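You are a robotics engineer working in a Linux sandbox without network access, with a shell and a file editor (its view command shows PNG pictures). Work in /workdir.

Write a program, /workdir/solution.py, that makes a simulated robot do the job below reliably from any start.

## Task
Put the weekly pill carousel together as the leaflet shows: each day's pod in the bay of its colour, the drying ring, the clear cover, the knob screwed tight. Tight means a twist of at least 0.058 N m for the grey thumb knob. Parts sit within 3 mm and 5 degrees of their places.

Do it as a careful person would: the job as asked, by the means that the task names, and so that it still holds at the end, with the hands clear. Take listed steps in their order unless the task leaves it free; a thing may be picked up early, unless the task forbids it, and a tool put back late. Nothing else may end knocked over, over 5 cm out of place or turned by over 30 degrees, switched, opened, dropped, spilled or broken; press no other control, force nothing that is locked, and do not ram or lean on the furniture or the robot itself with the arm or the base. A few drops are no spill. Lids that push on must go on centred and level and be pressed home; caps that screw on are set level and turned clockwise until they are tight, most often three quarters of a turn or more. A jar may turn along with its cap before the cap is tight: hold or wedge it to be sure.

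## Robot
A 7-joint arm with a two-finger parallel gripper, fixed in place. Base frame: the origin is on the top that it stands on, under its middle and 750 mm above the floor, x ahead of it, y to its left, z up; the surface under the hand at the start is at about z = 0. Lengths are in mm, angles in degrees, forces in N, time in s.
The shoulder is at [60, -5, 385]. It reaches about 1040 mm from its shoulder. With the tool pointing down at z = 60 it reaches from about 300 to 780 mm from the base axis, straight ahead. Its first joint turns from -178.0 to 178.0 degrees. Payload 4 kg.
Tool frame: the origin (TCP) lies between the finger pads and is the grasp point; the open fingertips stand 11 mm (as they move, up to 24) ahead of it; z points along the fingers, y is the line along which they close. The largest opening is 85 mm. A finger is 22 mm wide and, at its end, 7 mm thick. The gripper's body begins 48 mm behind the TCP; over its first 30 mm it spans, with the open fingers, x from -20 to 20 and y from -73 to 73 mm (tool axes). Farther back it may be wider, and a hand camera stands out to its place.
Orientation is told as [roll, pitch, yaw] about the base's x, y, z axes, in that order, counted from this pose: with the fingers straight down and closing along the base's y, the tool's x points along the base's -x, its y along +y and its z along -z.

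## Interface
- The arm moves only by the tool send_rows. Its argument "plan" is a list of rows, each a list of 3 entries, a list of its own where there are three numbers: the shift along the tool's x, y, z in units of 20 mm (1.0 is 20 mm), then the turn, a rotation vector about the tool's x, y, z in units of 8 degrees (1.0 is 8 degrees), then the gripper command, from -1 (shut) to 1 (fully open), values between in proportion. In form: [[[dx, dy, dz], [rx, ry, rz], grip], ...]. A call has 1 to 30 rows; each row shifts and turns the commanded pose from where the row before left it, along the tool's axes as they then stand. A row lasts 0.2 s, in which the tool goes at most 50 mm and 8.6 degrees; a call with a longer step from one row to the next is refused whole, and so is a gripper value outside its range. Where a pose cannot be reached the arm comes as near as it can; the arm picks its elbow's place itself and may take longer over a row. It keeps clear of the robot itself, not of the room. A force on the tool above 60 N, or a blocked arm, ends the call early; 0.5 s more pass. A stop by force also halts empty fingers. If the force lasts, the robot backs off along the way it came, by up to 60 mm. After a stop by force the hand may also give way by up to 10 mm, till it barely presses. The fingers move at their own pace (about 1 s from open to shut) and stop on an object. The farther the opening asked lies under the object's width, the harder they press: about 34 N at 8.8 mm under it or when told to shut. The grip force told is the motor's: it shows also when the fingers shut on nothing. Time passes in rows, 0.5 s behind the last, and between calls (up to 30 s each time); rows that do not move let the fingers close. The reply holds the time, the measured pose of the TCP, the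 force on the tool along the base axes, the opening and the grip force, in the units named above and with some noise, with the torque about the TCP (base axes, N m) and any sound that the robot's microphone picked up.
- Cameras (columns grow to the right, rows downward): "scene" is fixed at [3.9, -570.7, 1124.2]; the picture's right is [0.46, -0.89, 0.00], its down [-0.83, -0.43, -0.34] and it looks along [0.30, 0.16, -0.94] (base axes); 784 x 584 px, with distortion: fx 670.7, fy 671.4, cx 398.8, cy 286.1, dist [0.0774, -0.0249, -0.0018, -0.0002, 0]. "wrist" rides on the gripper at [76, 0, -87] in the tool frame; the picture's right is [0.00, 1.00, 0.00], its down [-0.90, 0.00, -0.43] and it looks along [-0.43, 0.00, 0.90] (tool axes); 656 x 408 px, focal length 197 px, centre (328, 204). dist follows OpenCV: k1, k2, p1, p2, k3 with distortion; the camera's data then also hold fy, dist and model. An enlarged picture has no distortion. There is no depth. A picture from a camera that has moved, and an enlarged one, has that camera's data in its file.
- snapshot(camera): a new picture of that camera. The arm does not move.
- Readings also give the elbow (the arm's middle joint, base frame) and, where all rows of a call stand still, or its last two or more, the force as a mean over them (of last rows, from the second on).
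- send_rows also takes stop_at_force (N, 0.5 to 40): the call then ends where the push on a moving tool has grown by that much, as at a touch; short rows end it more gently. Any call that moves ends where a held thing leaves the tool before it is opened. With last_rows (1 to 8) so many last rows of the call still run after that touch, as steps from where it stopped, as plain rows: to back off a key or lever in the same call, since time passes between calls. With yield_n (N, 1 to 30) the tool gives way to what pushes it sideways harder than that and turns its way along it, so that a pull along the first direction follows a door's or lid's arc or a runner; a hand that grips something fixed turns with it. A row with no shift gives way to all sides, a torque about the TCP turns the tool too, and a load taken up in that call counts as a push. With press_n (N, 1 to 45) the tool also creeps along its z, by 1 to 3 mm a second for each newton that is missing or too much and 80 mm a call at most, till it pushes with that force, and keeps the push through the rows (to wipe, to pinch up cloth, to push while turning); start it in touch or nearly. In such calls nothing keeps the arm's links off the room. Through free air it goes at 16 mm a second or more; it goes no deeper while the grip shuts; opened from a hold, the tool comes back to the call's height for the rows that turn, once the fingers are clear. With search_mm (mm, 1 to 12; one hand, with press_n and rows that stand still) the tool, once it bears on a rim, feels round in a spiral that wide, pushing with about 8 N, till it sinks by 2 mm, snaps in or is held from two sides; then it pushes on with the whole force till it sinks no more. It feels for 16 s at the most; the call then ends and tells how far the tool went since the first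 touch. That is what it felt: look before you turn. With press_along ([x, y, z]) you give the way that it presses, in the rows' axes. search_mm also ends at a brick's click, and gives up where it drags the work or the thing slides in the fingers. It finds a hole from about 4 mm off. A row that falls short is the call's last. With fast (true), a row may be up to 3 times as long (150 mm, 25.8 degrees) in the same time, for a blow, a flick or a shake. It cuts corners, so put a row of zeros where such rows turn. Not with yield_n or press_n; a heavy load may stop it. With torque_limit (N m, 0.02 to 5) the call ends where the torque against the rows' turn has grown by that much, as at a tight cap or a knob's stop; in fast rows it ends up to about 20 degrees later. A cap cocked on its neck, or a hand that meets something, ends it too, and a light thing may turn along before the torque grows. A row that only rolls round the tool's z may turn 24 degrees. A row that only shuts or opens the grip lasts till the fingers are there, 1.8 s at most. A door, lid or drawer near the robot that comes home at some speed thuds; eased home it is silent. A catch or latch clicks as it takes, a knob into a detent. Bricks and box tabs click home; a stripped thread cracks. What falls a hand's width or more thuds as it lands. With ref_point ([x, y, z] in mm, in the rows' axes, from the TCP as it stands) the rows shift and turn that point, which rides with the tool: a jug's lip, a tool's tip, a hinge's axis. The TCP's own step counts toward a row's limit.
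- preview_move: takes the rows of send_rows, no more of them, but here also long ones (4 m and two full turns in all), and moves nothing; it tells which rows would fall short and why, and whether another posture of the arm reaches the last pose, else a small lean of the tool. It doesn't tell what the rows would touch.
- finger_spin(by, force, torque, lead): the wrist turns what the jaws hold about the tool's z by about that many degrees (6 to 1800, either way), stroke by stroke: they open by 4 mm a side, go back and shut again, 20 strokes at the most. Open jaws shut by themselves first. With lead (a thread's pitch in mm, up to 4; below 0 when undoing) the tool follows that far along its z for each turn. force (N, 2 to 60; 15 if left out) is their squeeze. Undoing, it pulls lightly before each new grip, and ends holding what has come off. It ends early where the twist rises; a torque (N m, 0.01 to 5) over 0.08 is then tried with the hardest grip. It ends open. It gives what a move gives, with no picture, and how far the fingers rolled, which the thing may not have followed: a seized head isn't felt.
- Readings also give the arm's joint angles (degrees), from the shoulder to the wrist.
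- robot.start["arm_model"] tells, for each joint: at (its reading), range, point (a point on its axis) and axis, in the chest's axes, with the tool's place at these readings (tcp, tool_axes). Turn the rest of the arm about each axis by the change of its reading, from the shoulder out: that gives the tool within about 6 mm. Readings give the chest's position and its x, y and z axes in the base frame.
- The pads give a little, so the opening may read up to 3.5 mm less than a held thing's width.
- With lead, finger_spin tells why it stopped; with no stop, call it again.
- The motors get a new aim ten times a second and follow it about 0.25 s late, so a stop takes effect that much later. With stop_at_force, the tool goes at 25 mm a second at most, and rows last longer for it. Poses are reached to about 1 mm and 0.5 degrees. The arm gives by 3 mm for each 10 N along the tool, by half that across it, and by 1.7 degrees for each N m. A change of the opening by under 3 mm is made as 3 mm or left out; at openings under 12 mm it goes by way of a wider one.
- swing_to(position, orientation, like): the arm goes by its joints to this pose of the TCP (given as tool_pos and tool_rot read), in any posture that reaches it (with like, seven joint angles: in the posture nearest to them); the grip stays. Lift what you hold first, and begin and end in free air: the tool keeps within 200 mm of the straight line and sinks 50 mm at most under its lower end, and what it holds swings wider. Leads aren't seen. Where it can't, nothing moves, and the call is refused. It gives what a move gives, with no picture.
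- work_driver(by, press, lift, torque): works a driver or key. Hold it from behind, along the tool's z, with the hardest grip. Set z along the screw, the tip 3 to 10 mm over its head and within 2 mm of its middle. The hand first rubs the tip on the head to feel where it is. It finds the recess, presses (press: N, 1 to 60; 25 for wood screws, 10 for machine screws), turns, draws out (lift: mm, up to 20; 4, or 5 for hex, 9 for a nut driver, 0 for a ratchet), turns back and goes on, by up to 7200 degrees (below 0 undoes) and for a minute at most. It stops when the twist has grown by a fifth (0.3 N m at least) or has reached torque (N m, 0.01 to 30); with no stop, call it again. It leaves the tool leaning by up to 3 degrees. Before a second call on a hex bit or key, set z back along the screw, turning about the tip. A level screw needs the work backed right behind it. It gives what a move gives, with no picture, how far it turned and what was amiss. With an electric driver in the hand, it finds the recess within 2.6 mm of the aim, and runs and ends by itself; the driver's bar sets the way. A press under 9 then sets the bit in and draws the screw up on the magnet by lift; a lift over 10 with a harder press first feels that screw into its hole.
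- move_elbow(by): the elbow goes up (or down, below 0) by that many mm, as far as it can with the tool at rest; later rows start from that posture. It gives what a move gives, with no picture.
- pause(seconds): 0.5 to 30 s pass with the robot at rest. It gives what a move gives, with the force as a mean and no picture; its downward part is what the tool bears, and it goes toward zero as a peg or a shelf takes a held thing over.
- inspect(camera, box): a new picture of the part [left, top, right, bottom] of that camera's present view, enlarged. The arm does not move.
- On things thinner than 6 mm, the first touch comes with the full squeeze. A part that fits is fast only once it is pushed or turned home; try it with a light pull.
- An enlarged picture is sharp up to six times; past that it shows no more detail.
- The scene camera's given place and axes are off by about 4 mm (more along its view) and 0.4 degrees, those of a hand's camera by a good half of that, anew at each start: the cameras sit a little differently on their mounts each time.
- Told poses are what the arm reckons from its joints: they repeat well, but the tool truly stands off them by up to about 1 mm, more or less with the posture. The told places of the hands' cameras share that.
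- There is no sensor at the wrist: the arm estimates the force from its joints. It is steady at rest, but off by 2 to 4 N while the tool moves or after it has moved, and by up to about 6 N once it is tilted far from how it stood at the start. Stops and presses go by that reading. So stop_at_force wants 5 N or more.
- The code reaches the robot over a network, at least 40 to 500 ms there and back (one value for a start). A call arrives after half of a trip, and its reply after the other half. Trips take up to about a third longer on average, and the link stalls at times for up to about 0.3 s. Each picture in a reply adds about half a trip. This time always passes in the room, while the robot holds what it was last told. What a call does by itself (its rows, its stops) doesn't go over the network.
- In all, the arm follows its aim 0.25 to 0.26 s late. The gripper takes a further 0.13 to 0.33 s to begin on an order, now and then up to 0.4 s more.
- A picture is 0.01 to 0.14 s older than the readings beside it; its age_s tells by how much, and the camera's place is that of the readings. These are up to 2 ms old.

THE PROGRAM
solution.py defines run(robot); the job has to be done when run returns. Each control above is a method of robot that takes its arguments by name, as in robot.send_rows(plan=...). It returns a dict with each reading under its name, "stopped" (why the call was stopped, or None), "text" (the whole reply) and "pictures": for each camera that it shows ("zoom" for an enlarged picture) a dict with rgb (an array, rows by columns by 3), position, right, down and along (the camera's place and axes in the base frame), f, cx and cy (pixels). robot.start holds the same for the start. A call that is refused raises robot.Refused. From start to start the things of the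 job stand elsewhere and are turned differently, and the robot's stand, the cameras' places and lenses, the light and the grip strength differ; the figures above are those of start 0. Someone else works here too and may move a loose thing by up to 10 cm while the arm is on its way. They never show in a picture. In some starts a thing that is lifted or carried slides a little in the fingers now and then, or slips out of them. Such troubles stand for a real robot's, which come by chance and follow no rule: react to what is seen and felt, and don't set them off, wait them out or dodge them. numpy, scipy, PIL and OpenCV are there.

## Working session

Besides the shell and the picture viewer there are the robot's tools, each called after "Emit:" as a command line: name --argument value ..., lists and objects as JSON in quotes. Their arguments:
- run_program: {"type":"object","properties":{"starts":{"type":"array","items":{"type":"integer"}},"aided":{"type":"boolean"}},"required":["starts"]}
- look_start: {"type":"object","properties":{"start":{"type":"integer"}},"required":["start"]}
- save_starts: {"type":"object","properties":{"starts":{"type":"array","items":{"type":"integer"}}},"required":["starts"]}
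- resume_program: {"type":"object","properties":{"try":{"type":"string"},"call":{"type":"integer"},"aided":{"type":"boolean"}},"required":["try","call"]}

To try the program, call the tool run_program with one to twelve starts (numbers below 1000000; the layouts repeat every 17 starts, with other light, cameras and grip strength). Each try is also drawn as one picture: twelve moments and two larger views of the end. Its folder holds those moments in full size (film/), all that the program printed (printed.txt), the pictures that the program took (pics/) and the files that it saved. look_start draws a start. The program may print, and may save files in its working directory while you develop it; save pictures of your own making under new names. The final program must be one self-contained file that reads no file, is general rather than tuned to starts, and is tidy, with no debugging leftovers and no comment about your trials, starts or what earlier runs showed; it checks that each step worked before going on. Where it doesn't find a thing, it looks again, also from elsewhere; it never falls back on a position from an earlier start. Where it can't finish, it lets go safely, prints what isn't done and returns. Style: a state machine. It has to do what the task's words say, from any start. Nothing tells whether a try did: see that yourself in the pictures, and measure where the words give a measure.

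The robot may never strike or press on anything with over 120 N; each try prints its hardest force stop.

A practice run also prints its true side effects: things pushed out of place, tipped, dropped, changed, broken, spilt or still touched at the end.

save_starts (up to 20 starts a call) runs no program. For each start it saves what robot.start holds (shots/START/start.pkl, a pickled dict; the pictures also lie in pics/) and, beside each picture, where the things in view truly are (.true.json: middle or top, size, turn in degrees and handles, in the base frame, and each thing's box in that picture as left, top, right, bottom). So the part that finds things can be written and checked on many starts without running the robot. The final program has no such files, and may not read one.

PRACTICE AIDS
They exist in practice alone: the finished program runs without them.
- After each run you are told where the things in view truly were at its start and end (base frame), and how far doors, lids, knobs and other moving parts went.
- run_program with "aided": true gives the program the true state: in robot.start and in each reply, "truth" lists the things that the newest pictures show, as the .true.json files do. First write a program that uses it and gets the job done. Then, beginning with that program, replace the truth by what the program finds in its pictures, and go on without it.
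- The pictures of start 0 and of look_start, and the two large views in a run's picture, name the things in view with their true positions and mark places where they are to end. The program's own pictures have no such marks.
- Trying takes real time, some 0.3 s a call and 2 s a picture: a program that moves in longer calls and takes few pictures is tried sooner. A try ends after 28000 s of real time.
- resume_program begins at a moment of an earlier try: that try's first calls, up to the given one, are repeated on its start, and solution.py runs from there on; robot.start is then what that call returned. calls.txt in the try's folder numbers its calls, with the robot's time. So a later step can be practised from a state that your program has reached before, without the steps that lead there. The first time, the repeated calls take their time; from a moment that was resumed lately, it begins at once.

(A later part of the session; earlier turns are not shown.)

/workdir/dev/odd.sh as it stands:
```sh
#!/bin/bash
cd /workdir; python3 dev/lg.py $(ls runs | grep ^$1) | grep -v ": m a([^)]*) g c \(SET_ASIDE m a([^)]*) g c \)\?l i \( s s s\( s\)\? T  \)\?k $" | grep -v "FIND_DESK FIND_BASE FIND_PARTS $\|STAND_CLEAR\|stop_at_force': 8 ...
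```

```bash
cd /workdir; dev/odd.sh 024 | cut -c1-220 | head -120; wc -l parts/*.py; ls
```

```text
== 024_start2006
   L77 measure True c[ 251.3 -366.8 18.2] yaw64 tilt0.7 ERR[0.3 0.2 1.2] tyaw64.0 ttilt0 q0.70/1 pic84
   L108 confirm False q0.06/1 pic111
   L111 measure False c[425.4 -54.3 25.8] yaw161 tilt0.1 ERR[ 7.4 84.7 -0.2] tyaw167.0 ttilt0 q0.00/0 pic113
L98 254s cpu43 #166 Sunday's p: m a(t15,c32) g m FIND_AGAIN m a(t15,c27) g c l i k 
== 024_start2008
   L2 desk False [439.2 87.5] 45.1 q0.44/115 pic4
   L101 measure True c[218. -18.2 18.9] yaw175 tilt0.6 ERR[-0. -0.2 1.9] tyaw175.0 ttilt0 q0.87/1 pic108
   L123 in_hand True c[ 359.1 -195.1 66.8] yaw60 tilt0.8 ERR[-1.9 -0.1 0.8] tyaw60.0 ttilt0 hold[ 0.2 -4.5 45. ] 15.3 q0.87/2 pic124
   L173 in_hand True c[ 690.2 -129.3 131.8] yaw16 tilt1.2 ERR[-1.8 -0.3 2.8] tyaw16.0 ttilt1 hold[ 0.7 8.2 38.5] 31.6 q0.78/2 pic170
   L175 in_hand True c[ 690.3 -129.9 76.4] yaw16 tilt3.4 ERR[-1.7 -0.9 4.4] tyaw16.0 ttilt1 hold[ 1. 9.3 36. ] 34.7 q0.77/2 pic173
   L177 in_hand True c[ 691.3 -129.9 73.7] yaw16 tilt2.9 ERR[-1.7 -0.9 2.7] tyaw16.0 ttilt5 hold[ 0.5 8.1 38.5] 32.0 q0.81/2 pic176
   L179 in_hand True c[ 690.7 -130.7 76.1] yaw16 tilt1.4 ERR[-1.3 -0.7 3.1] tyaw16.0 ttilt2 hold[ 1. 8.4 37.7] 30.7 q0.84/2 pic179
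   L251 in_hand True c[ 641.9 -143.4 128.5] yaw-63 tilt0.2 ERR[-1.1 0.6 -0.5] tyaw-104.0 ttilt0 hold[-5.3 6. 56.9] 29.9 q0.67/2 pic245
== 024_start2009
   L168 confirm True q0.00/0 pic165
== 024_start2010
   L37 in_hand True c[439.5 408. 131.9] yaw157 tilt0.1 ERR[-0.5 0. 1.9] tyaw157.0 ttilt1 hold[ 0.1 4.4 43.8] 15.6 q0.92/1 pic50
   L170 #289 send_rows {'stop_at_force': 8.0} pos[584.0, 112.0, 41.4] F[-1.1, 0.6, -0.2] M[-0.22, 0.08, 0.07] w45.8 STOP stopped in row 28: the force on the tool changed by as much as was as
L149 374s cpu61 #258 Friday's p: m a(t30,c45) g c l i c SET_ASIDE m a(t0,c0) g c l i k 
   L258 in_hand True c[485.3 387. 85.4] yaw-70 tilt0.5 ERR[ 1.3 -1. 1.4] tyaw90.0 ttilt0 hold[-12.1 -3.3 55.9] 43.8 q0.71/2 pic254
== 024_start2012
   L36 #65 send_rows {'stop_at_force': 8.0} pos[110.8, -577.4, 29.8] F[0.7, -1.0, -0.8] M[-0.07, 0.02, -0.09] w59.1 STOP stopped in row 28: the force on the tool changed by as much as was as
== 024_start2015
   L97 measure True c[130.4 543.9 19. ] yaw-15 tilt2.3 ERR[-0.6 -0.1 2. ] tyaw-14.0 ttilt0 q0.75/1 pic99
   L219 confirm True q0.66/1 pic211
== 024_start2016
   L6 base None q0.25/4 pic12 true[461.0, 356.0]-30.0
   L7 base None q0.26/4 pic14 true[461.0, 356.0]-30.0
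   L8 base None q0.26/4 pic16 true[461.0, 356.0]-30.0
   L9 calibrate False [0. 0. 0.] [0. 0. 0.]/10 white[100. 100. 100.]
L1 0s cpu0 #0 : FIND_DESK FIND_BASE FIND_BASE FIND_PARTS 
   L165 in_hand True c[503. 384.6 131. ] yaw34 tilt0.0 ERR[-0. 1.6 2. ] tyaw33.0 ttilt0 hold[-0.3 -1.2 45.6] 12.8 q0.90/1 pic167
   L167 in_hand True c[504.1 384. 76. ] yaw34 tilt0.2 ERR[0.1 1. 2. ] tyaw34.0 ttilt0 hold[ 0. -0.3 45. ] 12.6 q0.89/1 pic170
   L169 in_hand True c[503.6 384.8 74.9] yaw34 tilt0.2 ERR[0.6 0.8 1.9] tyaw34.0 ttilt0 hold[-0.3 -0.2 45.2] 12.6 q0.90/1 pic173
L178 385s cpu62 #294 Thursday's: m a(t0,c17) g c l i c SET_ASIDE m a(t0,c0) g c l i k 
   L237 in_hand True c[886. 118.6 62.4] yaw-2 tilt1.4 ERR[ 2. -0.4 1.4] tyaw35.0 ttilt0 hold[-8.4 -1.9 32.7] 28.6 q0.89/1 pic233
== 024_start2017
   L27 measure True c[157.3 68.4 17.1] yaw29 tilt2.6 ERR[ 0.3 -0.6 0.1] tyaw29.0 ttilt0 q0.70/1 pic37
   L138 measure False c[189.1 323.2 26.7] yaw-159 tilt0.9 ERR[-0.9 -0.8 0.7] tyaw-159.0 ttilt0 q0.00/0 pic136
L136 312s cpu55 #227 Saturday's: m FIND_AGAIN m a(t15,c47) g c l i k 
   L215 seated True [-0.2 0.7 1.6] [-0.8 0.2 0.2] q0.71/1 pic210 [381.0, 140.0, 31.0] 0
   L220 TRAVEL FAILED to [ 48.1 -258.9 101.8] [-112.9 43.1 0. 127.4 -32. 32.6 153.1]
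   L221 TRAVEL FAILED to [ 50.1 -220.5 110.2] [-115.3 40.7 0.1 134. -34. 29.2 128.1]
   L222 TRAVEL FAILED to [ 90.2 -236.2 119. ] [-107.2 39.1 0.1 133.9 -39. 30.1 124.6]
   L223 TRAVEL FAILED to [ 129.5 -253.3 117.4] [-99.3 39.6 0. 132.5 -44.4 30.1 91.9]
   L224 TRAVEL FAILED to [ 132. -249.5 119.2] [-99. 39.1 0. 133.3 -45.1 29.9 122.2]
   L225 TRAVEL FAILED to [ 98.6 -223.1 125.2] [-106.3 37.6 0.1 136.6 -41. 29.2 96. ]
   L226 TRAVEL FAILED to [ 89.3 -252.5 115.5] [-106.5 40.1 0. 131.1 -37.6 31.5 152.2]
   L227 TRAVEL FAILED to [ 112.4 -216.8 132.2] [-104. 35.9 0.1 138.2 -43. 29. 65.7]
L217 463s cpu79 #357 the drying: m a(t30,c47) g c PUT_BACK m FIND_AGAIN m a(t30,c47) g c LOST m FIND_AGAIN GIVE_UP
== 024_start2019
   L71 measure False c[ 67.6 -522.5 18.3] yaw19 tilt2.0 ERR[-0.4 -0.5 1.3] tyaw20.0 ttilt0 q0.00/0 pic73
L46 108s cpu29 #78 Tuesday's : m a(t30,c36) g c l i c SET_ASIDE m FIND_AGAIN m a(t0,c1) g c l i k 
   L100 examine [ 211.7 -122.8 25. ] -> the knob c[ 192.4 -118.1 24.5] yaw-4 tilt12.8 ERR[198.4 612.9 15.5] tyaw149.0 ttilt0 0.67 q0.68/4 pic101
   L223 seated False [0.8 0. 1.7] [ 4.3 -2. -0.6] q0.71/1 pic216 [401.0, -514.0, 31.0] 0
   L228 seated True [ 0.1 -0.5 0.4] [ 0.5 0.2 -0.6] q0.00/0 pic220 [401.0, -514.0, 31.0] 0
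L201 398s cpu69 #325 Thursday's: m a(t0,c1) g c l i k m 
   L310 #495 send_rows {'stop_at_force': 8.0} pos[351.2, -524.4, 106.4] F[-0.3, 1.4, 0.7] M[0.07, -0.16, -0.1] w29.6 STOP stopped in row 11: the force on the tool changed by as much as was a
   L311 #496 send_rows {'press_n': 5, 'search_mm': 3} pos[351.1, -523.5, 103.8] F[-0.9, 0.6, 0.7] M[0.22, -0.3, 0.0] w29.6 STOP stopped in row 5: it sank and bears again, or is held from two
== 024_start2020
   L84 #139 send_rows {'stop_at_force': 8.0} pos[494.8, 87.4, 32.7] F[0.7, -1.1, 2.8] M[0.03, -0.02, -0.07] w59.3 STOP stopped in row 28: the force on the tool changed by as much as was aske
   L182 examine [129.7 357.6 25. ] -> the drying ring c[116.6 347.9 17.8] yaw2 tilt30.0 ERR[-702.4 273.9 5.8] tyaw-152.0 ttilt0 0.74 q0.74/4 pic174
   L284 REFUSED swing_to it found no way there; nothing moved
   L285 TRAVEL FAILED to [502.9 385.5 148.5] [ 40.4 52.2 0. 73.9 -1.1 53.8 -78.1]
   L286 TRAVEL FAILED to [502.8 385.6 148.5] [ 40.5 52.6 -0. 73. -0.9 55. -33.4]
   L287 TRAVEL FAILED to [502.6 385.6 148.5] [40.8 52.8 -0. 72.5 -0.1 55.6 10.8]
   L288 TRAVEL FAILED to [502.9 385.5 148.5] [ 40.4 52.3 0. 73.6 -1.1 54.3 -63.2]
   L289 TRAVEL FAILED to [502.7 385.6 148.5] [ 40.6 52.7 -0. 72.7 -0.6 55.3 -18.6]
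   L290 TRAVEL FAILED to [502.6 385.6 148.5] [40.7 52.7 -0. 72.6 -0.4 55.5 -3.9]
   L291 TRAVEL FAILED to [502.8 385.6 148.5] [ 40.5 52.4 -0. 73.2 -1. 54.7 -48.3]
== 024_start2021
   L82 #163 swing_to {'position': [473.5544525141172, 344.4641287498593, 156.84336689208072]} pos[345.0, 410.7, 126.2] F[0.3, -0.6, -0.7] M[-0.09, 0.18, -0.18] w42.2 STOP the held thing left
   L83 TRAVEL FAILED to [473.6 344.5 156.8] [ 39.6 46.2 -0.1 85.7 0.1 48.1 -59. ]
L70 250s cpu45 #144 Monday's p: m a(t0,c19) g c LOST m FIND_AGAIN m a(t90,c19) g c SET_ASIDE m a(t0,c0) g c l i k 
   L162 #286 swing_to {'position': [539.7165798475892, 386.54035665020956, 156.69391211422942]} pos[482.6, 212.9, 103.4] F[0.7, -1.0, -0.2] M[0.08, 0.09, -0.19] w42.6 STOP the held thing lef
   L163 TRAVEL FAILED to [539.7 386.5 156.7] [ 39. 55.2 -0.1 65. 0.8 59.9 -135.6]
L150 455s cpu75 #267 Saturday's: m a(t0,c0) g c LOST m FIND_AGAIN m a(t0,c0) g c l i k 
   L244 REFUSED swing_to it found no way there; nothing moved
   L245 TRAVEL FAILED to [478.1 441.4 153.6] [ 52.3 47.8 -9.2 94.9 -117.4 -33.9 -103.8]
== 024_start2022
   L133 #219 send_rows {'stop_at_force': 8.0} pos[120.8, -380.0, 58.6] F[0.1, -1.4, 0.0] M[0.19, 0.06, 0.09] w42.0 STOP stopped in row 24: the held thing left the tool; the commanded pose is
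L119 320s cpu48 #198 Saturday's: m a(t30,c33) g c SET_ASIDE LOST m FIND_AGAIN m a(t15,c29) g c l i k 
   L196 #316 send_rows {} pos[508.6, -397.8, 96.9] F[1.3, -0.7, -0.9] M[0.17, 0.08, 0.01] w42.0 STOP stopped in row 9: the held thing left the tool; the commanded pose is now the measured on
L186 482s cpu67 #300 Thursday's: m a(t15,c25) g c LOST m FIND_AGAIN m a(t15,c25) g c l i k 
    8 parts/00_head.py
   96 parts/10_geom.py
   81 parts/20_kin.py
  158 parts/30_solid.py
   75 parts/40_view.py
  335 parts/50_shapes.py
  179 parts/60_find.py
  191 parts/70_arm.py
  439 parts/80_work.py
  161 parts/85_plan.py
  262 parts/90_main.py
 1985 total
dev
parts
pics
runs
shots
solution.py
start0
v
```

```bash
cd /workdir; cat parts/00_head.py parts/10_geom.py parts/20_kin.py parts/30_solid.py
```

```text
"""Put the weekly pill carousel together: seven pods, the drying ring, the cover and the knob.

The wrist camera finds the desk, the base and each part by fitting their outlines to its pictures.
Each part is measured, taken, measured again in the hand, lined up over its place, lowered until it
touches and then checked by sight. A part that cannot go straight to its place is set down and taken
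anew. The state machine is the class Assembly, at the end of the file.
"""

import itertools
from collections import Counter
from dataclasses import dataclass, field

import cv2
import numpy as np
from scipy.sparse.csgraph import dijkstra
from scipy.spatial.transform import Rotation

# ----------------------------------------------------------------------------
# Poses: 4 x 4 matrices, lengths in mm, angles in degrees
# ----------------------------------------------------------------------------

X, Y, Z = np.eye(3)
FINGERS_DOWN = np.diag([-1.0, 1.0, -1.0])


def unit(v):
    v = np.asarray(v, float)
    return v / np.maximum(np.linalg.norm(v, axis=-1, keepdims=True), 1e-12)


def turn(axis, degrees):
    """Rotation matrix (or a stack of them) about a unit axis."""
    a = np.radians(degrees)[..., None, None]
    k = np.cross(np.eye(3), axis)
    return np.eye(3) + np.sin(a) * k + (1 - np.cos(a)) * (k @ k)


def pose(rotation=np.eye(3), position=(0, 0, 0)):
    rotation, position = np.asarray(rotation, float), np.asarray(position, float)
    T = np.zeros(np.broadcast_shapes(rotation.shape[:-2], position.shape[:-1]) + (4, 4))
    T[..., :3, :3], T[..., :3, 3], T[..., 3, 3] = rotation, position, 1
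    return T


def shift(v):
    return pose(position=v)


def inverse(T):
    return np.linalg.inv(T)


def apply(T, points):
    return np.asarray(points, float) @ T[:3, :3].T + T[:3, 3]


def nudge(step):
    """Pose from a shift (mm) and a rotation vector (degrees)."""
    return pose(cv2.Rodrigues(np.radians(step[3:6]))[0], step[:3])


def rotation_vector(R):
    return Rotation.from_matrix(R).as_rotvec(degrees=True)


def angle_between(a, b):
    return np.degrees(np.arccos(np.clip(np.sum(unit(a) * unit(b), axis=-1), -1, 1)))


def heading(v):
    return np.degrees(np.arctan2(v[..., 1], v[..., 0]))


def compass(degrees):
    a = np.radians(degrees)
    return np.stack([np.cos(a), np.sin(a), 0 * a], axis=-1)


def align(a, b):
    """Smallest rotation that takes direction a to direction b."""
    axis = np.cross(a, b)
    if np.linalg.norm(axis) < 1e-9:
        axis = np.cross(a, [0.6, 0.64, 0.48])
    return turn(unit(axis), angle_between(a, b))


def gap(A, B):
    """Distance and angle between two poses."""
    return (np.linalg.norm(A[:3, 3] - B[:3, 3]),
            np.linalg.norm(rotation_vector(A[:3, :3].T @ B[:3, :3])))


def near(A, B, distance, angle):
    return bool(np.all(np.less(gap(A, B), (distance, angle))))


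def distinct(frames, distance=15.0, angle=2.0):
    kept = []
    for frame in frames:
        if not any(near(frame, other, distance, angle) for other in kept):
            kept.append(frame)
    return kept


# ----------------------------------------------------------------------------
# Kinematics
# ----------------------------------------------------------------------------

class Kinematics:
    """The seven-joint arm, worked out for many postures at once."""

    SHOULDER, ELBOW, WRIST = 1, 3, 5

    def __init__(self, start):
        model = start["arm_model"]
        chest = pose(np.transpose(start["chest axes"]), start["chest position"])
        points = apply(chest, model["point"] + [model["tcp"]])
        axes = unit(np.array(model["axis"] + model["tool_axes"]) @ chest[:3, :3].T)
        for i, reading in enumerate(model["at"]):
            back = turn(axes[i], -reading)
            points[i + 1:] = (points[i + 1:] - points[i]) @ back.T + points[i]
            axes[i + 1:] = axes[i + 1:] @ back.T
        self.points, self.axes = points, axes[:7]
        self.tool_axes = Rotation.from_matrix(axes[7:].T).as_matrix()
        self.low, self.high = np.transpose(model["range"])
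        self.shoulder = np.array([*points[0, :2], points[1, 2]])
        self.upper, self.fore, self.hand = np.diff(points[[1, 3, 5, 7], 2])

    def forward(self, q):
        """Tool poses, joint points and joint axes for postures q (n x 7)."""
        q = np.atleast_2d(q)
        R = np.tile(np.eye(3), (len(q), 1, 1))
        points, axes = [np.tile(self.points[0], (len(q), 1))], []
        for i in range(7):
            axes.append(R @ self.axes[i])
            R = R @ turn(self.axes[i], q[:, i])
            points.append(points[-1] + R @ (self.points[i + 1] - self.points[i]))
        return pose(R @ self.tool_axes, points[7]), np.stack(points[:7], 1), np.stack(axes, 1)

    def follow(self, q, goals, rounds=4):
        """Postures near q that reach the goals, and whether they do."""
        q = np.array(np.broadcast_to(q, (len(goals), 7)), float)
        for last in [False] * rounds + [True]:
            T, points, axes = self.forward(q)
            twist = 0.5 * np.cross(T[:, :3, :3], goals[:, :3, :3], axis=1).sum(2)
            error = np.hstack([goals[:, :3, 3] - T[:, :3, 3], 300 * twist])
            if last:
                break
            J = np.concatenate([np.cross(axes, T[:, None, :3, 3] - points), 300 * axes], 2)
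            step = J @ np.linalg.solve(J.transpose(0, 2, 1) @ J + 30 * np.eye(6), error[..., None])
            q += np.clip(np.degrees(step[..., 0]), -20, 20)
        return q, (np.linalg.norm(error, axis=1) < 1.5) & (self.slack(q) > 0)

    def slack(self, q):
        """Degrees left to the nearest joint limit; a straight elbow counts as a limit."""
        reserve = np.array([3, 3, 3, 10, 3, 3, 3])
        return np.minimum(q - self.low - reserve, self.high - 3 - q).min(-1)

    def solve(self, goals, swivel, flip):
        """Postures with the elbow swivelled from upright by that angle; flip picks the wrist's branch."""
        reach = goals[:, :3, 3] - self.hand * goals[:, :3, 2] - self.shoulder
        d = np.linalg.norm(reach, axis=1, keepdims=True)
        line = reach / d
        side = unit(np.cross(Z, line))
        s = np.radians(swivel)[:, None]
        ahead = np.clip((self.upper ** 2 - self.fore ** 2 + d ** 2) / (2 * d), 0, 0.998 * self.upper)
        upper = ahead * line + np.sqrt(self.upper ** 2 - ahead ** 2) * (
            np.cos(s) * np.cross(line, side) + np.sin(s) * side)
        q = np.zeros((len(goals), 7))
        R = np.tile(np.eye(3), (len(goals), 1, 1))
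        for i, link in ((0, upper), (2, reach - upper), (4, goals[:, :3, 2])):
            local = np.einsum("nji,nj->ni", R, link)
            way = np.where(flip, -1, 1) if i == 4 else np.ones(len(goals))
            q[:, i] = heading(local * way[:, None]) * np.sign(self.axes[i, 2])
            q[:, i + 1] = angle_between(local, Z) * way
            R = R @ turn(self.axes[i], q[:, i]) @ turn(self.axes[i + 1], q[:, i + 1])
        rest = R.transpose(0, 2, 1) @ goals[:, :3, :3] @ self.tool_axes.T
        q[:, 6] = heading(rest[:, :, 0]) * np.sign(self.axes[6, 2])
        hopeful = (d[:, 0] < self.upper + self.fore) & (self.slack(q) > -4)
        reached = np.zeros(len(goals), bool)
        if hopeful.any():
            q[hopeful], reached[hopeful] = self.follow(q[hopeful], goals[hopeful], 3)
        return q, reached


# ----------------------------------------------------------------------------
# Solids and the robot's own shape
# ----------------------------------------------------------------------------

def rectangle(x0, x1, y0, y1):
    return np.array([[x0, y0], [x1, y0], [x1, y1], [x0, y1]], float)


def circle(radius, count=24):
    return radius * compass(np.arange(count) * 360 / count)[:, :2]


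def at_height(outline, z):
    return np.column_stack([outline, np.full(len(outline), float(z))])


class Prism:
    """A convex, anticlockwise outline drawn out from z0 to z1 in its own frame.

    The margin is the distance that the robot is to keep from it.
    """

    def __init__(self, frame, outline, z0, z1, margin=0.0):
        edges = np.roll(outline, -1, 0) - outline
        self.normals = unit(edges[:, ::-1] * [1, -1])
        if len(outline) < 12:
            self.normals = np.vstack([self.normals, circle(1, 16)])
        self.offsets = (outline @ self.normals.T).max(0)
        self.to_local, self.z0, self.z1, self.margin = inverse(frame), z0, z1, margin
        corners = apply(frame, np.vstack([at_height(outline, z0), at_height(outline, z1)]))
        self.low, self.high = corners.min(0), corners.max(0)

    def distance(self, points):
        p = apply(self.to_local, points)
        side = (p[..., :2] @ self.normals.T - self.offsets).max(-1)
        end = np.maximum(self.z0 - p[..., 2], p[..., 2] - self.z1)
        outside = np.hypot(np.maximum(side, 0), np.maximum(end, 0))
        return outside + np.minimum(np.maximum(side, end), 0) - self.margin

    def hides(self, eye, points):
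        """Which of the points cannot be seen from the eye."""
        planes = np.vstack([at_height(self.normals, 0), Z, -Z])
        limits = np.r_[self.offsets, self.z1, -self.z0] + self.margin
        start = planes @ apply(self.to_local, eye) - limits
        rate = apply(self.to_local, points) @ planes.T - limits - start
        crossing = -start / np.where(np.abs(rate) < 1e-9, 1e-9, rate)
        enters = np.where(rate < 0, crossing, 0).max(-1)
        leaves = np.where(rate >= 0, crossing, 1).min(-1)
        return np.maximum(enters, 0) < np.minimum(leaves, 1)


def clearance(centres, radii, solids, enough=15.0):
    """Least gap between each set of balls (n x m x 3) and the solids, up to 'enough'."""
    least = np.full(centres.shape[:2], enough)
    if len(centres) == 0:
        return np.zeros(0)
    low, high = centres.min(0) - radii[:, None], centres.max(0) + radii[:, None]
    for solid in solids:
        reach = enough + solid.margin
        close = ((low < solid.high + reach) & (high > solid.low - reach)).all(1)
        if close.any():
            least[:, close] = np.minimum(least[:, close], solid.distance(centres[:, close]) - radii[close])
    return least.min(1)


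def carried(poses, balls):
    """Centres of balls (m x 4: centre and radius) that ride with each of the poses."""
    return balls[:, :3] @ poses[:, :3, :3].transpose(0, 2, 1) + poses[:, None, :3, 3]


FULL_OPENING = 85.0
PAD_HALF_WIDTH = 11.0

STAND = [
    Prism(pose(), rectangle(-88, 125, -130, 215), 62, 100, 4),
    Prism(pose(), circle(108), 0, 62, 4),
    Prism(shift([60, 0, 0]), circle(50), 100, 320, 12),
    Prism(shift([60, 0, 0]), circle(78), 320, 435, 12),
]
MAST = [
    Prism(shift([-50, 170, 0]), circle(42), 100, 900, 20),
    Prism(shift([-50, 170, 0]), circle(120), 680, 950, 20),
]


def fingertip(opening):
    """How far the fingertips stand ahead of the TCP; they swing on a link as they close."""
    return np.sqrt(57.15 ** 2 - (opening / 2 - 5.6) ** 2) - 32.85


def hand_balls(opening):
    """The hand at that opening as balls in the tool frame."""
    finger = [(x, out, back, 1.0) for x in (-10, 0, 10) for out in (1, 6.5) for back in (1, 7, 14, 22, 30, 37)]
    finger += [(x, 10, back, 4.0) for x in (-3.5, 3.5) for back in (10, 16, 22, 28, 34)]
    finger += [(x, out, back, 6.5) for x in (-8, 0, 8) for out, back in ((8, 44), (17, 47), (26, 51))]
    face, tip = opening / 2, fingertip(opening)
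    balls = [(x, face + out, tip - back, r) for x, out, back, r in finger]
    crank = np.array([55 + 0.09 * opening, -68 - 0.24 * opening])
    for share in (0.25, 0.5, 0.75, 1.0):
        outer = (1 - share) * np.array([face + 26, tip - 51]) + share * crank
        inner = (1 - share) * np.array([face + 8, tip - 44]) + share * np.array([13, -80])
        balls += [(x, *outer, 8.0) for x in (-7, 7)] + [(x, *inner, 8.0) for x in (-12, 0, 12)]
    balls += [(0, 20, -70, 21), (0, 36, -85, 19), (80, 10, -101, 21), (58, 26, -152, 28)]
    balls += [(x, -y, z, r) for x, y, z, r in balls]
    balls += [(0, 0, -68, 21), (-42, 0, -103, 27), (52, 0, -115, 14), (58, 0, -152, 28), (0, 0, -268, 54)]
    balls += [(0, 0, z, 43) for z in (-122, -155, -190, -225)]
    return np.array(balls, float)


def hand_screens(tool, opening):
    """The parts of the hand that stand in its own camera's view: the palm, the fingers and their links."""
    face, tip = opening / 2, fingertip(opening)
    links = np.array([[4, -80], [77, -80], [77, tip - 39], [face - 1, tip - 39]])
    screens = [Prism(tool, rectangle(-21, 21, -77, 77), -200, -46)]
    for side in (tool, tool @ pose(turn(Z, 180.0))):
        screens += [Prism(side, rectangle(-12, 12, face - 0.3, face + 15), tip - 45, tip + 1),
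                    Prism(side @ pose(np.column_stack([Y, Z, X])), links, -21, 21)]
    return screens


def arm_balls(joints):
    """Centres and radii of balls round the upper arm and the forearm."""
    shoulder, elbow, wrist = (joints[:, [i]] for i in (Kinematics.SHOULDER, Kinematics.ELBOW, Kinematics.WRIST))
    upper = np.array([0.35, 0.5, 0.65, 0.82, 1.0])[:, None]
    fore = np.array([0.2, 0.36, 0.52, 0.68, 0.84, 1.0])[:, None]
    centres = np.concatenate([shoulder + upper * (elbow - shoulder), elbow + fore * (wrist - elbow)], 1)
    return centres, np.array([52, 50, 55, 66, 78, 66, 52, 45, 45, 54, 62.0])


# The workplace in the desk's frame: the origin lies under the middle of the
# organiser, x runs to the right along the back wall, y towards that wall.
DESK = rectangle(-477, 723, -763, 87)
MAT = rectangle(-477, 346, -480, 87)
ORGANISER = rectangle(-132, 132, -83.5, 83.5)
ORGANISER_HEIGHT = 110.0
SHELF = rectangle(550, 730, -505, 90)
SHELF_TOP = 390.0


def leaflet(desk):
    side_view = np.array([[-146, 0], [90, 0], [90, 272], [25, 272]], float)
    return Prism(desk @ pose(np.column_stack([Y, Z, X])), side_view, 135, 600, 8)


def shelf(desk):
    return Prism(desk, SHELF, SHELF_TOP - 22, SHELF_TOP + 240, 15)


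def furniture(desk):
    """All that stands on or round the desk and has to be left alone."""
    organiser = Prism(desk, ORGANISER, 0, ORGANISER_HEIGHT, 6)
    drawer_handles = Prism(desk, rectangle(-132, -30, -96, 0), 0, 95, 4)
    brackets = Prism(desk, rectangle(590, 730, -440, 30), 230, SHELF_TOP, 10)
    back_wall = Prism(desk, rectangle(-1500, 1500, 88, 400), -100, 2000, 20)
    side_wall = Prism(desk, rectangle(725, 1000, -2000, 400), -100, 2000, 12)
    return [organiser, drawer_handles, leaflet(desk), shelf(desk), brackets, back_wall, side_wall]
```

```bash
cd /workdir; cat parts/70_arm.py parts/85_plan.py
```

```text
# ----------------------------------------------------------------------------
# Planning and making moves
# ----------------------------------------------------------------------------

CAMERA = np.array([76.0, 0.0, -87.0])


def between(start, goal, shares):
    """Poses on the straight way from one pose to another."""
    spin = Rotation.from_rotvec(np.outer(shares, rotation_vector(start[:3, :3].T @ goal[:3, :3])), degrees=True)
    return pose(start[:3, :3] @ spin.as_matrix(), start[:3, 3] + np.outer(shares, goal[:3, 3] - start[:3, 3]))


class Space:
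    """The room that a hand of the given balls, and the arm behind it, have among solids."""

    SWIVELS = np.array([0, 20, -20, 40, -40, 65, -65, 90, -90], float)

    def __init__(self, kinematics, solids, balls):
        self.kinematics, self.solids, self.balls = kinematics, solids, balls

    def hand_gap(self, poses):
        return clearance(carried(poses, self.balls), self.balls[:, 3], self.solids + STAND + MAST)

    def gap(self, postures):
        tools, joints, _ = self.kinematics.forward(postures)
        return np.minimum(self.hand_gap(tools), clearance(*arm_balls(joints), self.solids + MAST))

    def postures(self, goals, swivels=SWIVELS):
        """Free postures for the goals: the goal's index, the posture and how awkward it is."""
        free = np.flatnonzero(self.hand_gap(goals) > 0)
        index, swivel, flip = (a.ravel() for a in np.meshgrid(free, swivels, [False, True], indexing="ij"))
        if len(index) == 0:
            return index, np.zeros((0, 7)), np.zeros(0)
        q, good = self.kinematics.solve(goals[index], swivel, flip)
        index, swivel, q = index[good], swivel[good], q[good]
        room = clearance(*arm_balls(self.kinematics.forward(q)[1]), self.solids + MAST, 40.0)
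        awkward = (0.5 * abs(swivel) + 0.2 * abs(q[:, 4]) + (40 - room)
                   + 3 * np.maximum(0, 15 - abs(q[:, 5])) + 3 * np.maximum(0, 10 - self.kinematics.slack(q)))
        return index[room > 3], q[room > 3], awkward[room > 3]

    def glide(self, postures, starts, goals):
        """Postures after straight moves that keep the tool's turn, and which of them go smoothly."""
        good = np.ones(len(postures), bool)
        steps = int(np.linalg.norm(goals[:, :3, 3] - starts[:, :3, 3], axis=1).max(initial=0) / 12) + 1
        for share in np.arange(1, steps + 1) / steps:
            onward, reached = self.kinematics.follow(postures, starts + share * (goals - starts), 2)
            good &= reached & (abs(onward - postures).max(1) < 14) & (self.gap(onward) > 0)
            postures = onward
        return postures, good

    def route(self, start, goal, effort=30):
        """Postures to pass on the way to the goal, or None. Ways are tested only once they look shortest."""
        nodes = [start, goal]
        for end in (start, goal):
            tool = self.kinematics.forward(end)[0]
            out = unit((tool[0, :3, 3] - self.kinematics.shoulder) * [1, 1, 0])
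            for step in (25 * Z, 20 * Z - 25 * out, 20 * Z + 20 * out, -40 * out):
                q, reached = end, True
                for count in range(1, 7):
                    q, fine = self.kinematics.follow(q, shift(count * step) @ tool, 3)
                    reached &= fine[0]
                    if reached and count % 2 == 0:
                        nodes.append(q[0])
            ready = np.array([heading(out), 25, 0, 100, 0, 55, end[6]])
            nodes += [end + share * (ready - end) for share in (0.2, 0.5, 1.0)]
        dice, nodes = np.random.default_rng(effort), np.array(nodes)
        first, second = nodes[dice.integers(len(nodes), size=(2, effort))]
        mixed = np.where(dice.random((effort, 7)) < 0.5, first, second) + dice.normal(0, 10, (effort, 7))
        nodes = np.vstack([nodes, mixed[self.kinematics.slack(mixed) > 0]])
        gaps = self.gap(nodes)
        nodes = nodes[(gaps > 3) | (np.arange(len(nodes)) < 2)]
        apart = abs(nodes[:, None] - nodes)
        cost = apart.max(2) + 0.4 * np.linalg.norm(apart[..., :6], axis=2) + 15
        tested = np.zeros(cost.shape, bool)
        for _ in range(8 * effort):
            before = dijkstra(cost, indices=0, return_predecessors=True)[1]
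            path = [1]
            while path[0] > 0:
                path.insert(0, before[path[0]])
            if path[0] < 0:
                return None
            untested = [leg for leg in zip(path, path[1:]) if not tested[leg]]
            if not untested:
                return nodes[path[1:]]
            for a, b in untested:
                count = int(apart[a, b] @ [14, 14, 9, 10, 5, 6, 2] / 14) + 3
                needed = np.zeros(count) if a else np.minimum(0, gaps[0] - 1 + np.arange(count))
                tested[a, b] = tested[b, a] = True
                if (self.gap(np.linspace(nodes[a], nodes[b], count)) < needed).any():
                    cost[a, b] = cost[b, a] = np.inf
        return None


class Arm:
    """The robot's controls, in terms of poses."""

    ALIKE = np.array([20, 20, 20, 20, 60, 30, 120])

    def __init__(self, robot):
        self.robot, self.reading = robot, robot.start
        self.kinematics = Kinematics(robot.start)
        self.aim, self.opening, self.dead_ends = self.tool, FULL_OPENING, []

    @property
    def tool(self):
        spin = Rotation.from_euler("xyz", self.reading["tool_rot"], degrees=True)
        return pose(spin.as_matrix() @ FINGERS_DOWN, self.reading["tool_pos"])

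    @property
    def posture(self):
        return np.array(self.reading["joint angles"], float)

    @property
    def width(self):
        return self.reading["width"]

    def call(self, control, aim=None, **arguments):
        """Work a control that leaves the tool aimed at 'aim'; False if it was refused or stopped."""
        try:
            self.reading = getattr(self.robot, control)(**arguments)
        except self.robot.Refused:
            return False
        done = not self.reading["stopped"] and (aim is None or gap(aim, self.tool)[0] < 6)
        self.aim, self.dead_ends = aim if done and aim is not None else self.tool, []
        return done

    def swing(self, posture, goal=None):
        """Go by the joints to a posture, in stages if the tool would stray far from the straight line."""
        tools = self.kinematics.forward(np.linspace(self.posture, posture, 13))[0]
        track = tools[:, :3, 3]
        stray = np.linalg.norm(track - np.linspace(track[0], track[-1], 13), axis=1).max()
        sag = track[[0, -1], 2].min() - track[:, 2].min()
        if stray > 140 or sag > 35:
            return self.swing((self.posture + posture) / 2) and self.swing(posture, goal)
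        goal = tools[-1] if goal is None else goal
        orientation = Rotation.from_matrix(goal[:3, :3] @ FINGERS_DOWN).as_euler("xyz", degrees=True)
        return self.call("swing_to", goal, position=goal[:3, 3].tolist(), orientation=orientation.tolist(),
                         like=posture.tolist())

    def travel(self, space, posture, goal):
        """Go round all obstacles to a pose, arriving in the given posture.

        Postures like those that could not be reached from here are not tried.
        """
        if len(self.dead_ends) >= 12 or any((abs(posture - other) < self.ALIKE).all() for other in self.dead_ends):
            return False
        ways = (space.route(self.posture, posture, effort) for effort in (20, 80))
        way = next((way for way in ways if way is not None), None)
        if way is not None and all(self.swing(q) for q in way[:-1]) and self.swing(posture, goal):
            return True
        self.dead_ends.append(posture)
        return False

    def row(self, step=np.eye(4)):
        return [(step[:3, 3] / 20).tolist(), (rotation_vector(step[:3, :3]) / 8).tolist(),
                2 * self.opening / FULL_OPENING - 1]

    def slide(self, goal, pace=10.0, **stops):
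        """Go straight to a pose, by 'pace' mm a row."""
        distance, angle = gap(self.aim, goal)
        count = int(min(29, max(distance / pace, angle / 4))) + 1
        stages = between(self.aim, goal, np.linspace(0, 1, count + 1))
        return self.call("send_rows", goal, plan=[self.row(s) for s in inverse(stages[:-1]) @ stages[1:]], **stops)

    def grip(self, opening):
        self.opening = float(np.clip(opening, 0, FULL_OPENING))
        return self.call("send_rows", self.aim, plan=[self.row()] * 2)

    @property
    def holding(self):
        return self.width > self.opening + 1 and self.reading["finger_force"] > 8

    def seize(self, width):
        """Close gently on a thing of about that width."""
        for squeeze in (3.5, 7.0):
            self.grip(width - squeeze)
            if self.holding:
                break
        return self.holding and self.width < width + 3

    def spin(self, degrees, torque, lead):
        """Turn what is between the fingers: how far they rolled and whether the twist reached that torque."""
        earlier = self.reading
        self.call("finger_spin", by=degrees, force=20, torque=torque, lead=lead)
        if self.reading is earlier:
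            return 0.0, False
        self.opening = self.width - 5 * (self.reading["finger_force"] > 8)
        return self.reading.get("fingers rolled", 0.0), "torque" in (self.reading["stopped"] or "")


# ----------------------------------------------------------------------------
# Planning how to take a part and how to put it down
# ----------------------------------------------------------------------------

TILTS = (0, 15, -15, 30, -30, 44, -44, 57, -57)
RELEASE = 6.0
LIFT = 50.0
TIPPING = 52.0


@dataclass(eq=False)
class Visit:
    """A straight way in to the tool pose 'at' from the pose 'before', which is reached in 'posture'."""

    before: np.ndarray
    posture: np.ndarray
    at: np.ndarray
    cost: float
    opening: float = FULL_OPENING
    onward: np.ndarray = None


def side_holds(part):
    """Holds from above, or from below if it is upside down: the fingers close level with the part."""
    shape, found = part.shape, []
    spins = range(0, 360, 15 if shape.round else 180)
    for (rank, grip), spin, tilt, floor in itertools.product(enumerate(shape.grips), spins, TILTS, shape.floors):
        angle, x, y, width = grip
        R = turn(Z, angle + spin - 90) @ turn(Y, tilt) @ FINGERS_DOWN
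        touch = (floor - 8 * (rank > 0)) - 7 * R[2, 2] + PAD_HALF_WIDTH * abs(R[2, 0])
        if touch >= shape.height:
            continue
        tool = pose(R, [x, y, touch] - (fingertip(width) - 7) * R[:, 2])
        cost = 0.8 * abs(tilt) + 3 * abs(shape.height - 6 - touch) * (rank == 0) + 8 * rank
        if part.frame[2, 2] > -0.5:
            suits = rank == 0 and part.frame[2, 2] > 0.7 and (tilt == 0 or shape is not KNOB)
            found.append(Hold(part, tool, width, cost, Z, suits))
        elif abs(tilt) >= 30:
            found.append(Hold(part, shape.flip @ tool, width, cost, unit(R[:, 2] * [-1, 1, 0])))
        else:
            found.append(Hold(part, shape.flip @ tool, width, cost + 200, -Z))
    return found


def end_holds(part):
    """Holds by the two ends, for a part on its side. It is set down leaning so far that it tips upright."""
    shape, found = part.shape, []
    solid = shape.handle.solid(pose())
    for out, way in itertools.product(compass(np.arange(0.0, 360.0, 15.0)), (Z, -Z)):
        rim = 1 / (solid.normals @ out[:2] / solid.offsets).max()
        tip = shape.middle + max(rim - 13, 4) * out
        tool = pose(np.column_stack([np.cross(out, way), way, -out]), tip + fingertip(shape.height) * out)
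        found.append(Hold(part, tool, shape.height, 0.8 * angle_between(out, part.frame[2, :3]),
                          unit(out + np.tan(np.radians(TIPPING)) * Z)))
    return found


def upward(tools):
    """The steepest way up along the faces of the pads."""
    return unit(Z - tools[:, 2, 1:2] * tools[:, :3, 1])


def pick_ups(work, part, candidates):
    """For the holds that the arm can take: (hold, visit), the most convenient first."""
    found = []
    for width, spare in itertools.product({hold.width for hold in candidates}, (22, 10)):
        group = [hold for hold in candidates if hold.width == width]
        at = part.frame @ np.array([hold.tool for hold in group])
        before, lifted = shift(55 * unit(upward(at) - at[:, :3, 2])) @ at, shift(LIFT * Z) @ at
        opening = min(FULL_OPENING, width + spare)
        shut, opened = (work.space(hand_balls(w), part, close=True) for w in (width, opening))
        roomy = work.space(hand_balls(opening))
        usable = np.flatnonzero((shut.hand_gap(at) > 0) & (roomy.hand_gap(before) > 0))
        drawbacks = np.array([group[i].cost + 60 * work.hidden(part, apply(at[i], CAMERA))
                              + 40 * sum(near(at[i], miss, 8, 20) for miss in part.misses) for i in usable])
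        index, postures, awkward = opened.postures(at[usable])
        index, drawbacks = usable[index], drawbacks[index]
        cost = (drawbacks + awkward + 25 * (spare < 20) + 100 * abs(at[index, 2, 1])
                + 4 * np.maximum(0, 6 - opened.hand_gap(at)[index]))
        order = np.argsort(cost)
        keep = order[[np.sum(index[order[:n]] == index[k]) < 3 for n, k in enumerate(order)]] if len(order) else order
        index, postures, cost = index[keep], postures[keep], cost[keep]
        early, can_enter = opened.glide(postures, at[index], before[index])
        late, can_lift = shut.glide(postures, at[index], lifted[index])
        for k in np.flatnonzero(can_enter & can_lift & (roomy.gap(early) > 0)):
            i = index[k]
            found.append((group[i], Visit(before[i], early[k], at[i], cost[k], opening, late[k])))
    return sorted(found, key=lambda entry: entry[1].cost)


def put_downs(work, hold, targets, posture, guided=0.0, costs=0.0):
    """Visits that bring the held part to one of the target poses, the most convenient first.

    A visit begins higher than the base's post, if it can.
    Where the hand has no room, it ends up to 'guided' mm over the target.
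    """
    opened = work.space(hand_balls(hold.width + RELEASE), hold.part, close=True)
    shut = work.space(hand_balls(hold.width), hold.part, close=True)
    roomy = work.space(hold.balls(), hold.part)
    tools = targets @ hold.tool
    low, high = np.full((2, len(tools)), np.inf)
    for rise in np.arange(guided, -1, -1.0):
        raised = shift(rise * Z) @ tools
        low[(opened.hand_gap(raised) > 0) & (shut.hand_gap(raised) > 0)] = rise
    overhead = Base.STUD_TOP + 30 - targets[:, 2, 3].max(initial=0)
    for rise in sorted(np.arange(LIFT, 125.0, 10.0), key=lambda rise: -abs(rise - overhead)):
        high[roomy.hand_gap(shift(rise * upward(tools)) @ tools) > 4] = rise
    usable = np.flatnonzero(np.isfinite(low + high))
    low, high, costs = low[usable, None], high[usable, None], np.broadcast_to(costs, len(tools))[usable]
    at, before = shift(low * Z) @ tools[usable], shift(high * upward(tools[usable])) @ tools[usable]
    index, postures, awkward = opened.postures(at)
    cost = costs[index] + 2 * low[index, 0] + awkward + 0.2 * abs(postures - posture).max(1)
    keep = np.argsort(cost)[:40]
    index, cost = index[keep], cost[keep]
    early, smooth = shut.glide(postures[keep], at[index], before[index])
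    return [Visit(before[index[k]], early[k], at[index[k]], cost[k])
            for k in np.flatnonzero(smooth & (roomy.gap(early) > 0))]


def seatings(work, hold, posture):
    """Visits that put the held part in its place."""
    shape = hold.part.shape
    spins = pose(turn(Z, np.arange(0.0, 360.0, 15 if shape.round else 360)))
    return put_downs(work, hold, work.base_frame @ hold.part.seat @ spins, posture, shape.guided)


def restings(work, hold, posture):
    """Visits that set the held part down on the bare desk, within easy reach."""
    shape = hold.part.shape
    spots = work.free_spots(np.linalg.norm(shape.corners[:, :2], axis=1).max())
    here = work.kinematics.forward(posture)[0][0, :3, 3]
    reach = np.linalg.norm((spots - work.kinematics.shoulder)[:, :2], axis=1)
    room = clearance(spots[:, None] + 100 * Z, np.zeros(1), work.furniture + STAND, 160.0)
    costs = np.maximum(0, abs(reach - 490) - 130) + 160 - room + 0.1 * np.linalg.norm(spots - here, axis=1)
    chosen = []
    for k in np.argsort(costs):
        if len(chosen) < 6 and all(np.linalg.norm(spots[k] - spots[other]) > 60 for other in chosen):
            chosen.append(k)
    yaws = np.arange(0.0, 360.0, 20.0)
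    depth = ((shape.middle - shape.corners) @ hold.up).max()
    lying = pose(align(hold.up, Z), depth * Z) @ shift(-shape.middle)
    targets = pose(turn(Z, yaws), spots[chosen, None]).reshape(-1, 4, 4) @ lying
    return put_downs(work, hold, targets, posture, 8, np.repeat(costs[chosen], len(yaws)))


def plan_transfers(work, part, posture):
    """Ways to take the part, best first: such that it can go straight to its place or else be taken anew."""
    candidates = side_holds(part) + (end_holds(part) if abs(part.frame[2, 2]) < 0.75 else [])
    for group, onward in (([hold for hold in candidates if hold.for_assembly], seatings), (candidates, restings)):
        plans, known = [], {}
        for hold, visit in pick_ups(work, part, group):
            kind = tuple(hold.tool[2].round(3)) if part.shape.round else hold
            if kind not in known and len(plans) < 40:
                known[kind] = onward(work, hold, visit.onward)
            if known.get(kind):
                second = min(other.cost + 0.2 * abs(other.posture - visit.onward).max() for other in known[kind])
                plans.append((visit.cost + second + 0.1 * abs(visit.posture - posture).max(), hold, visit))
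        for _, hold, visit in sorted(plans, key=lambda plan: plan[0]):
            yield hold, visit
```

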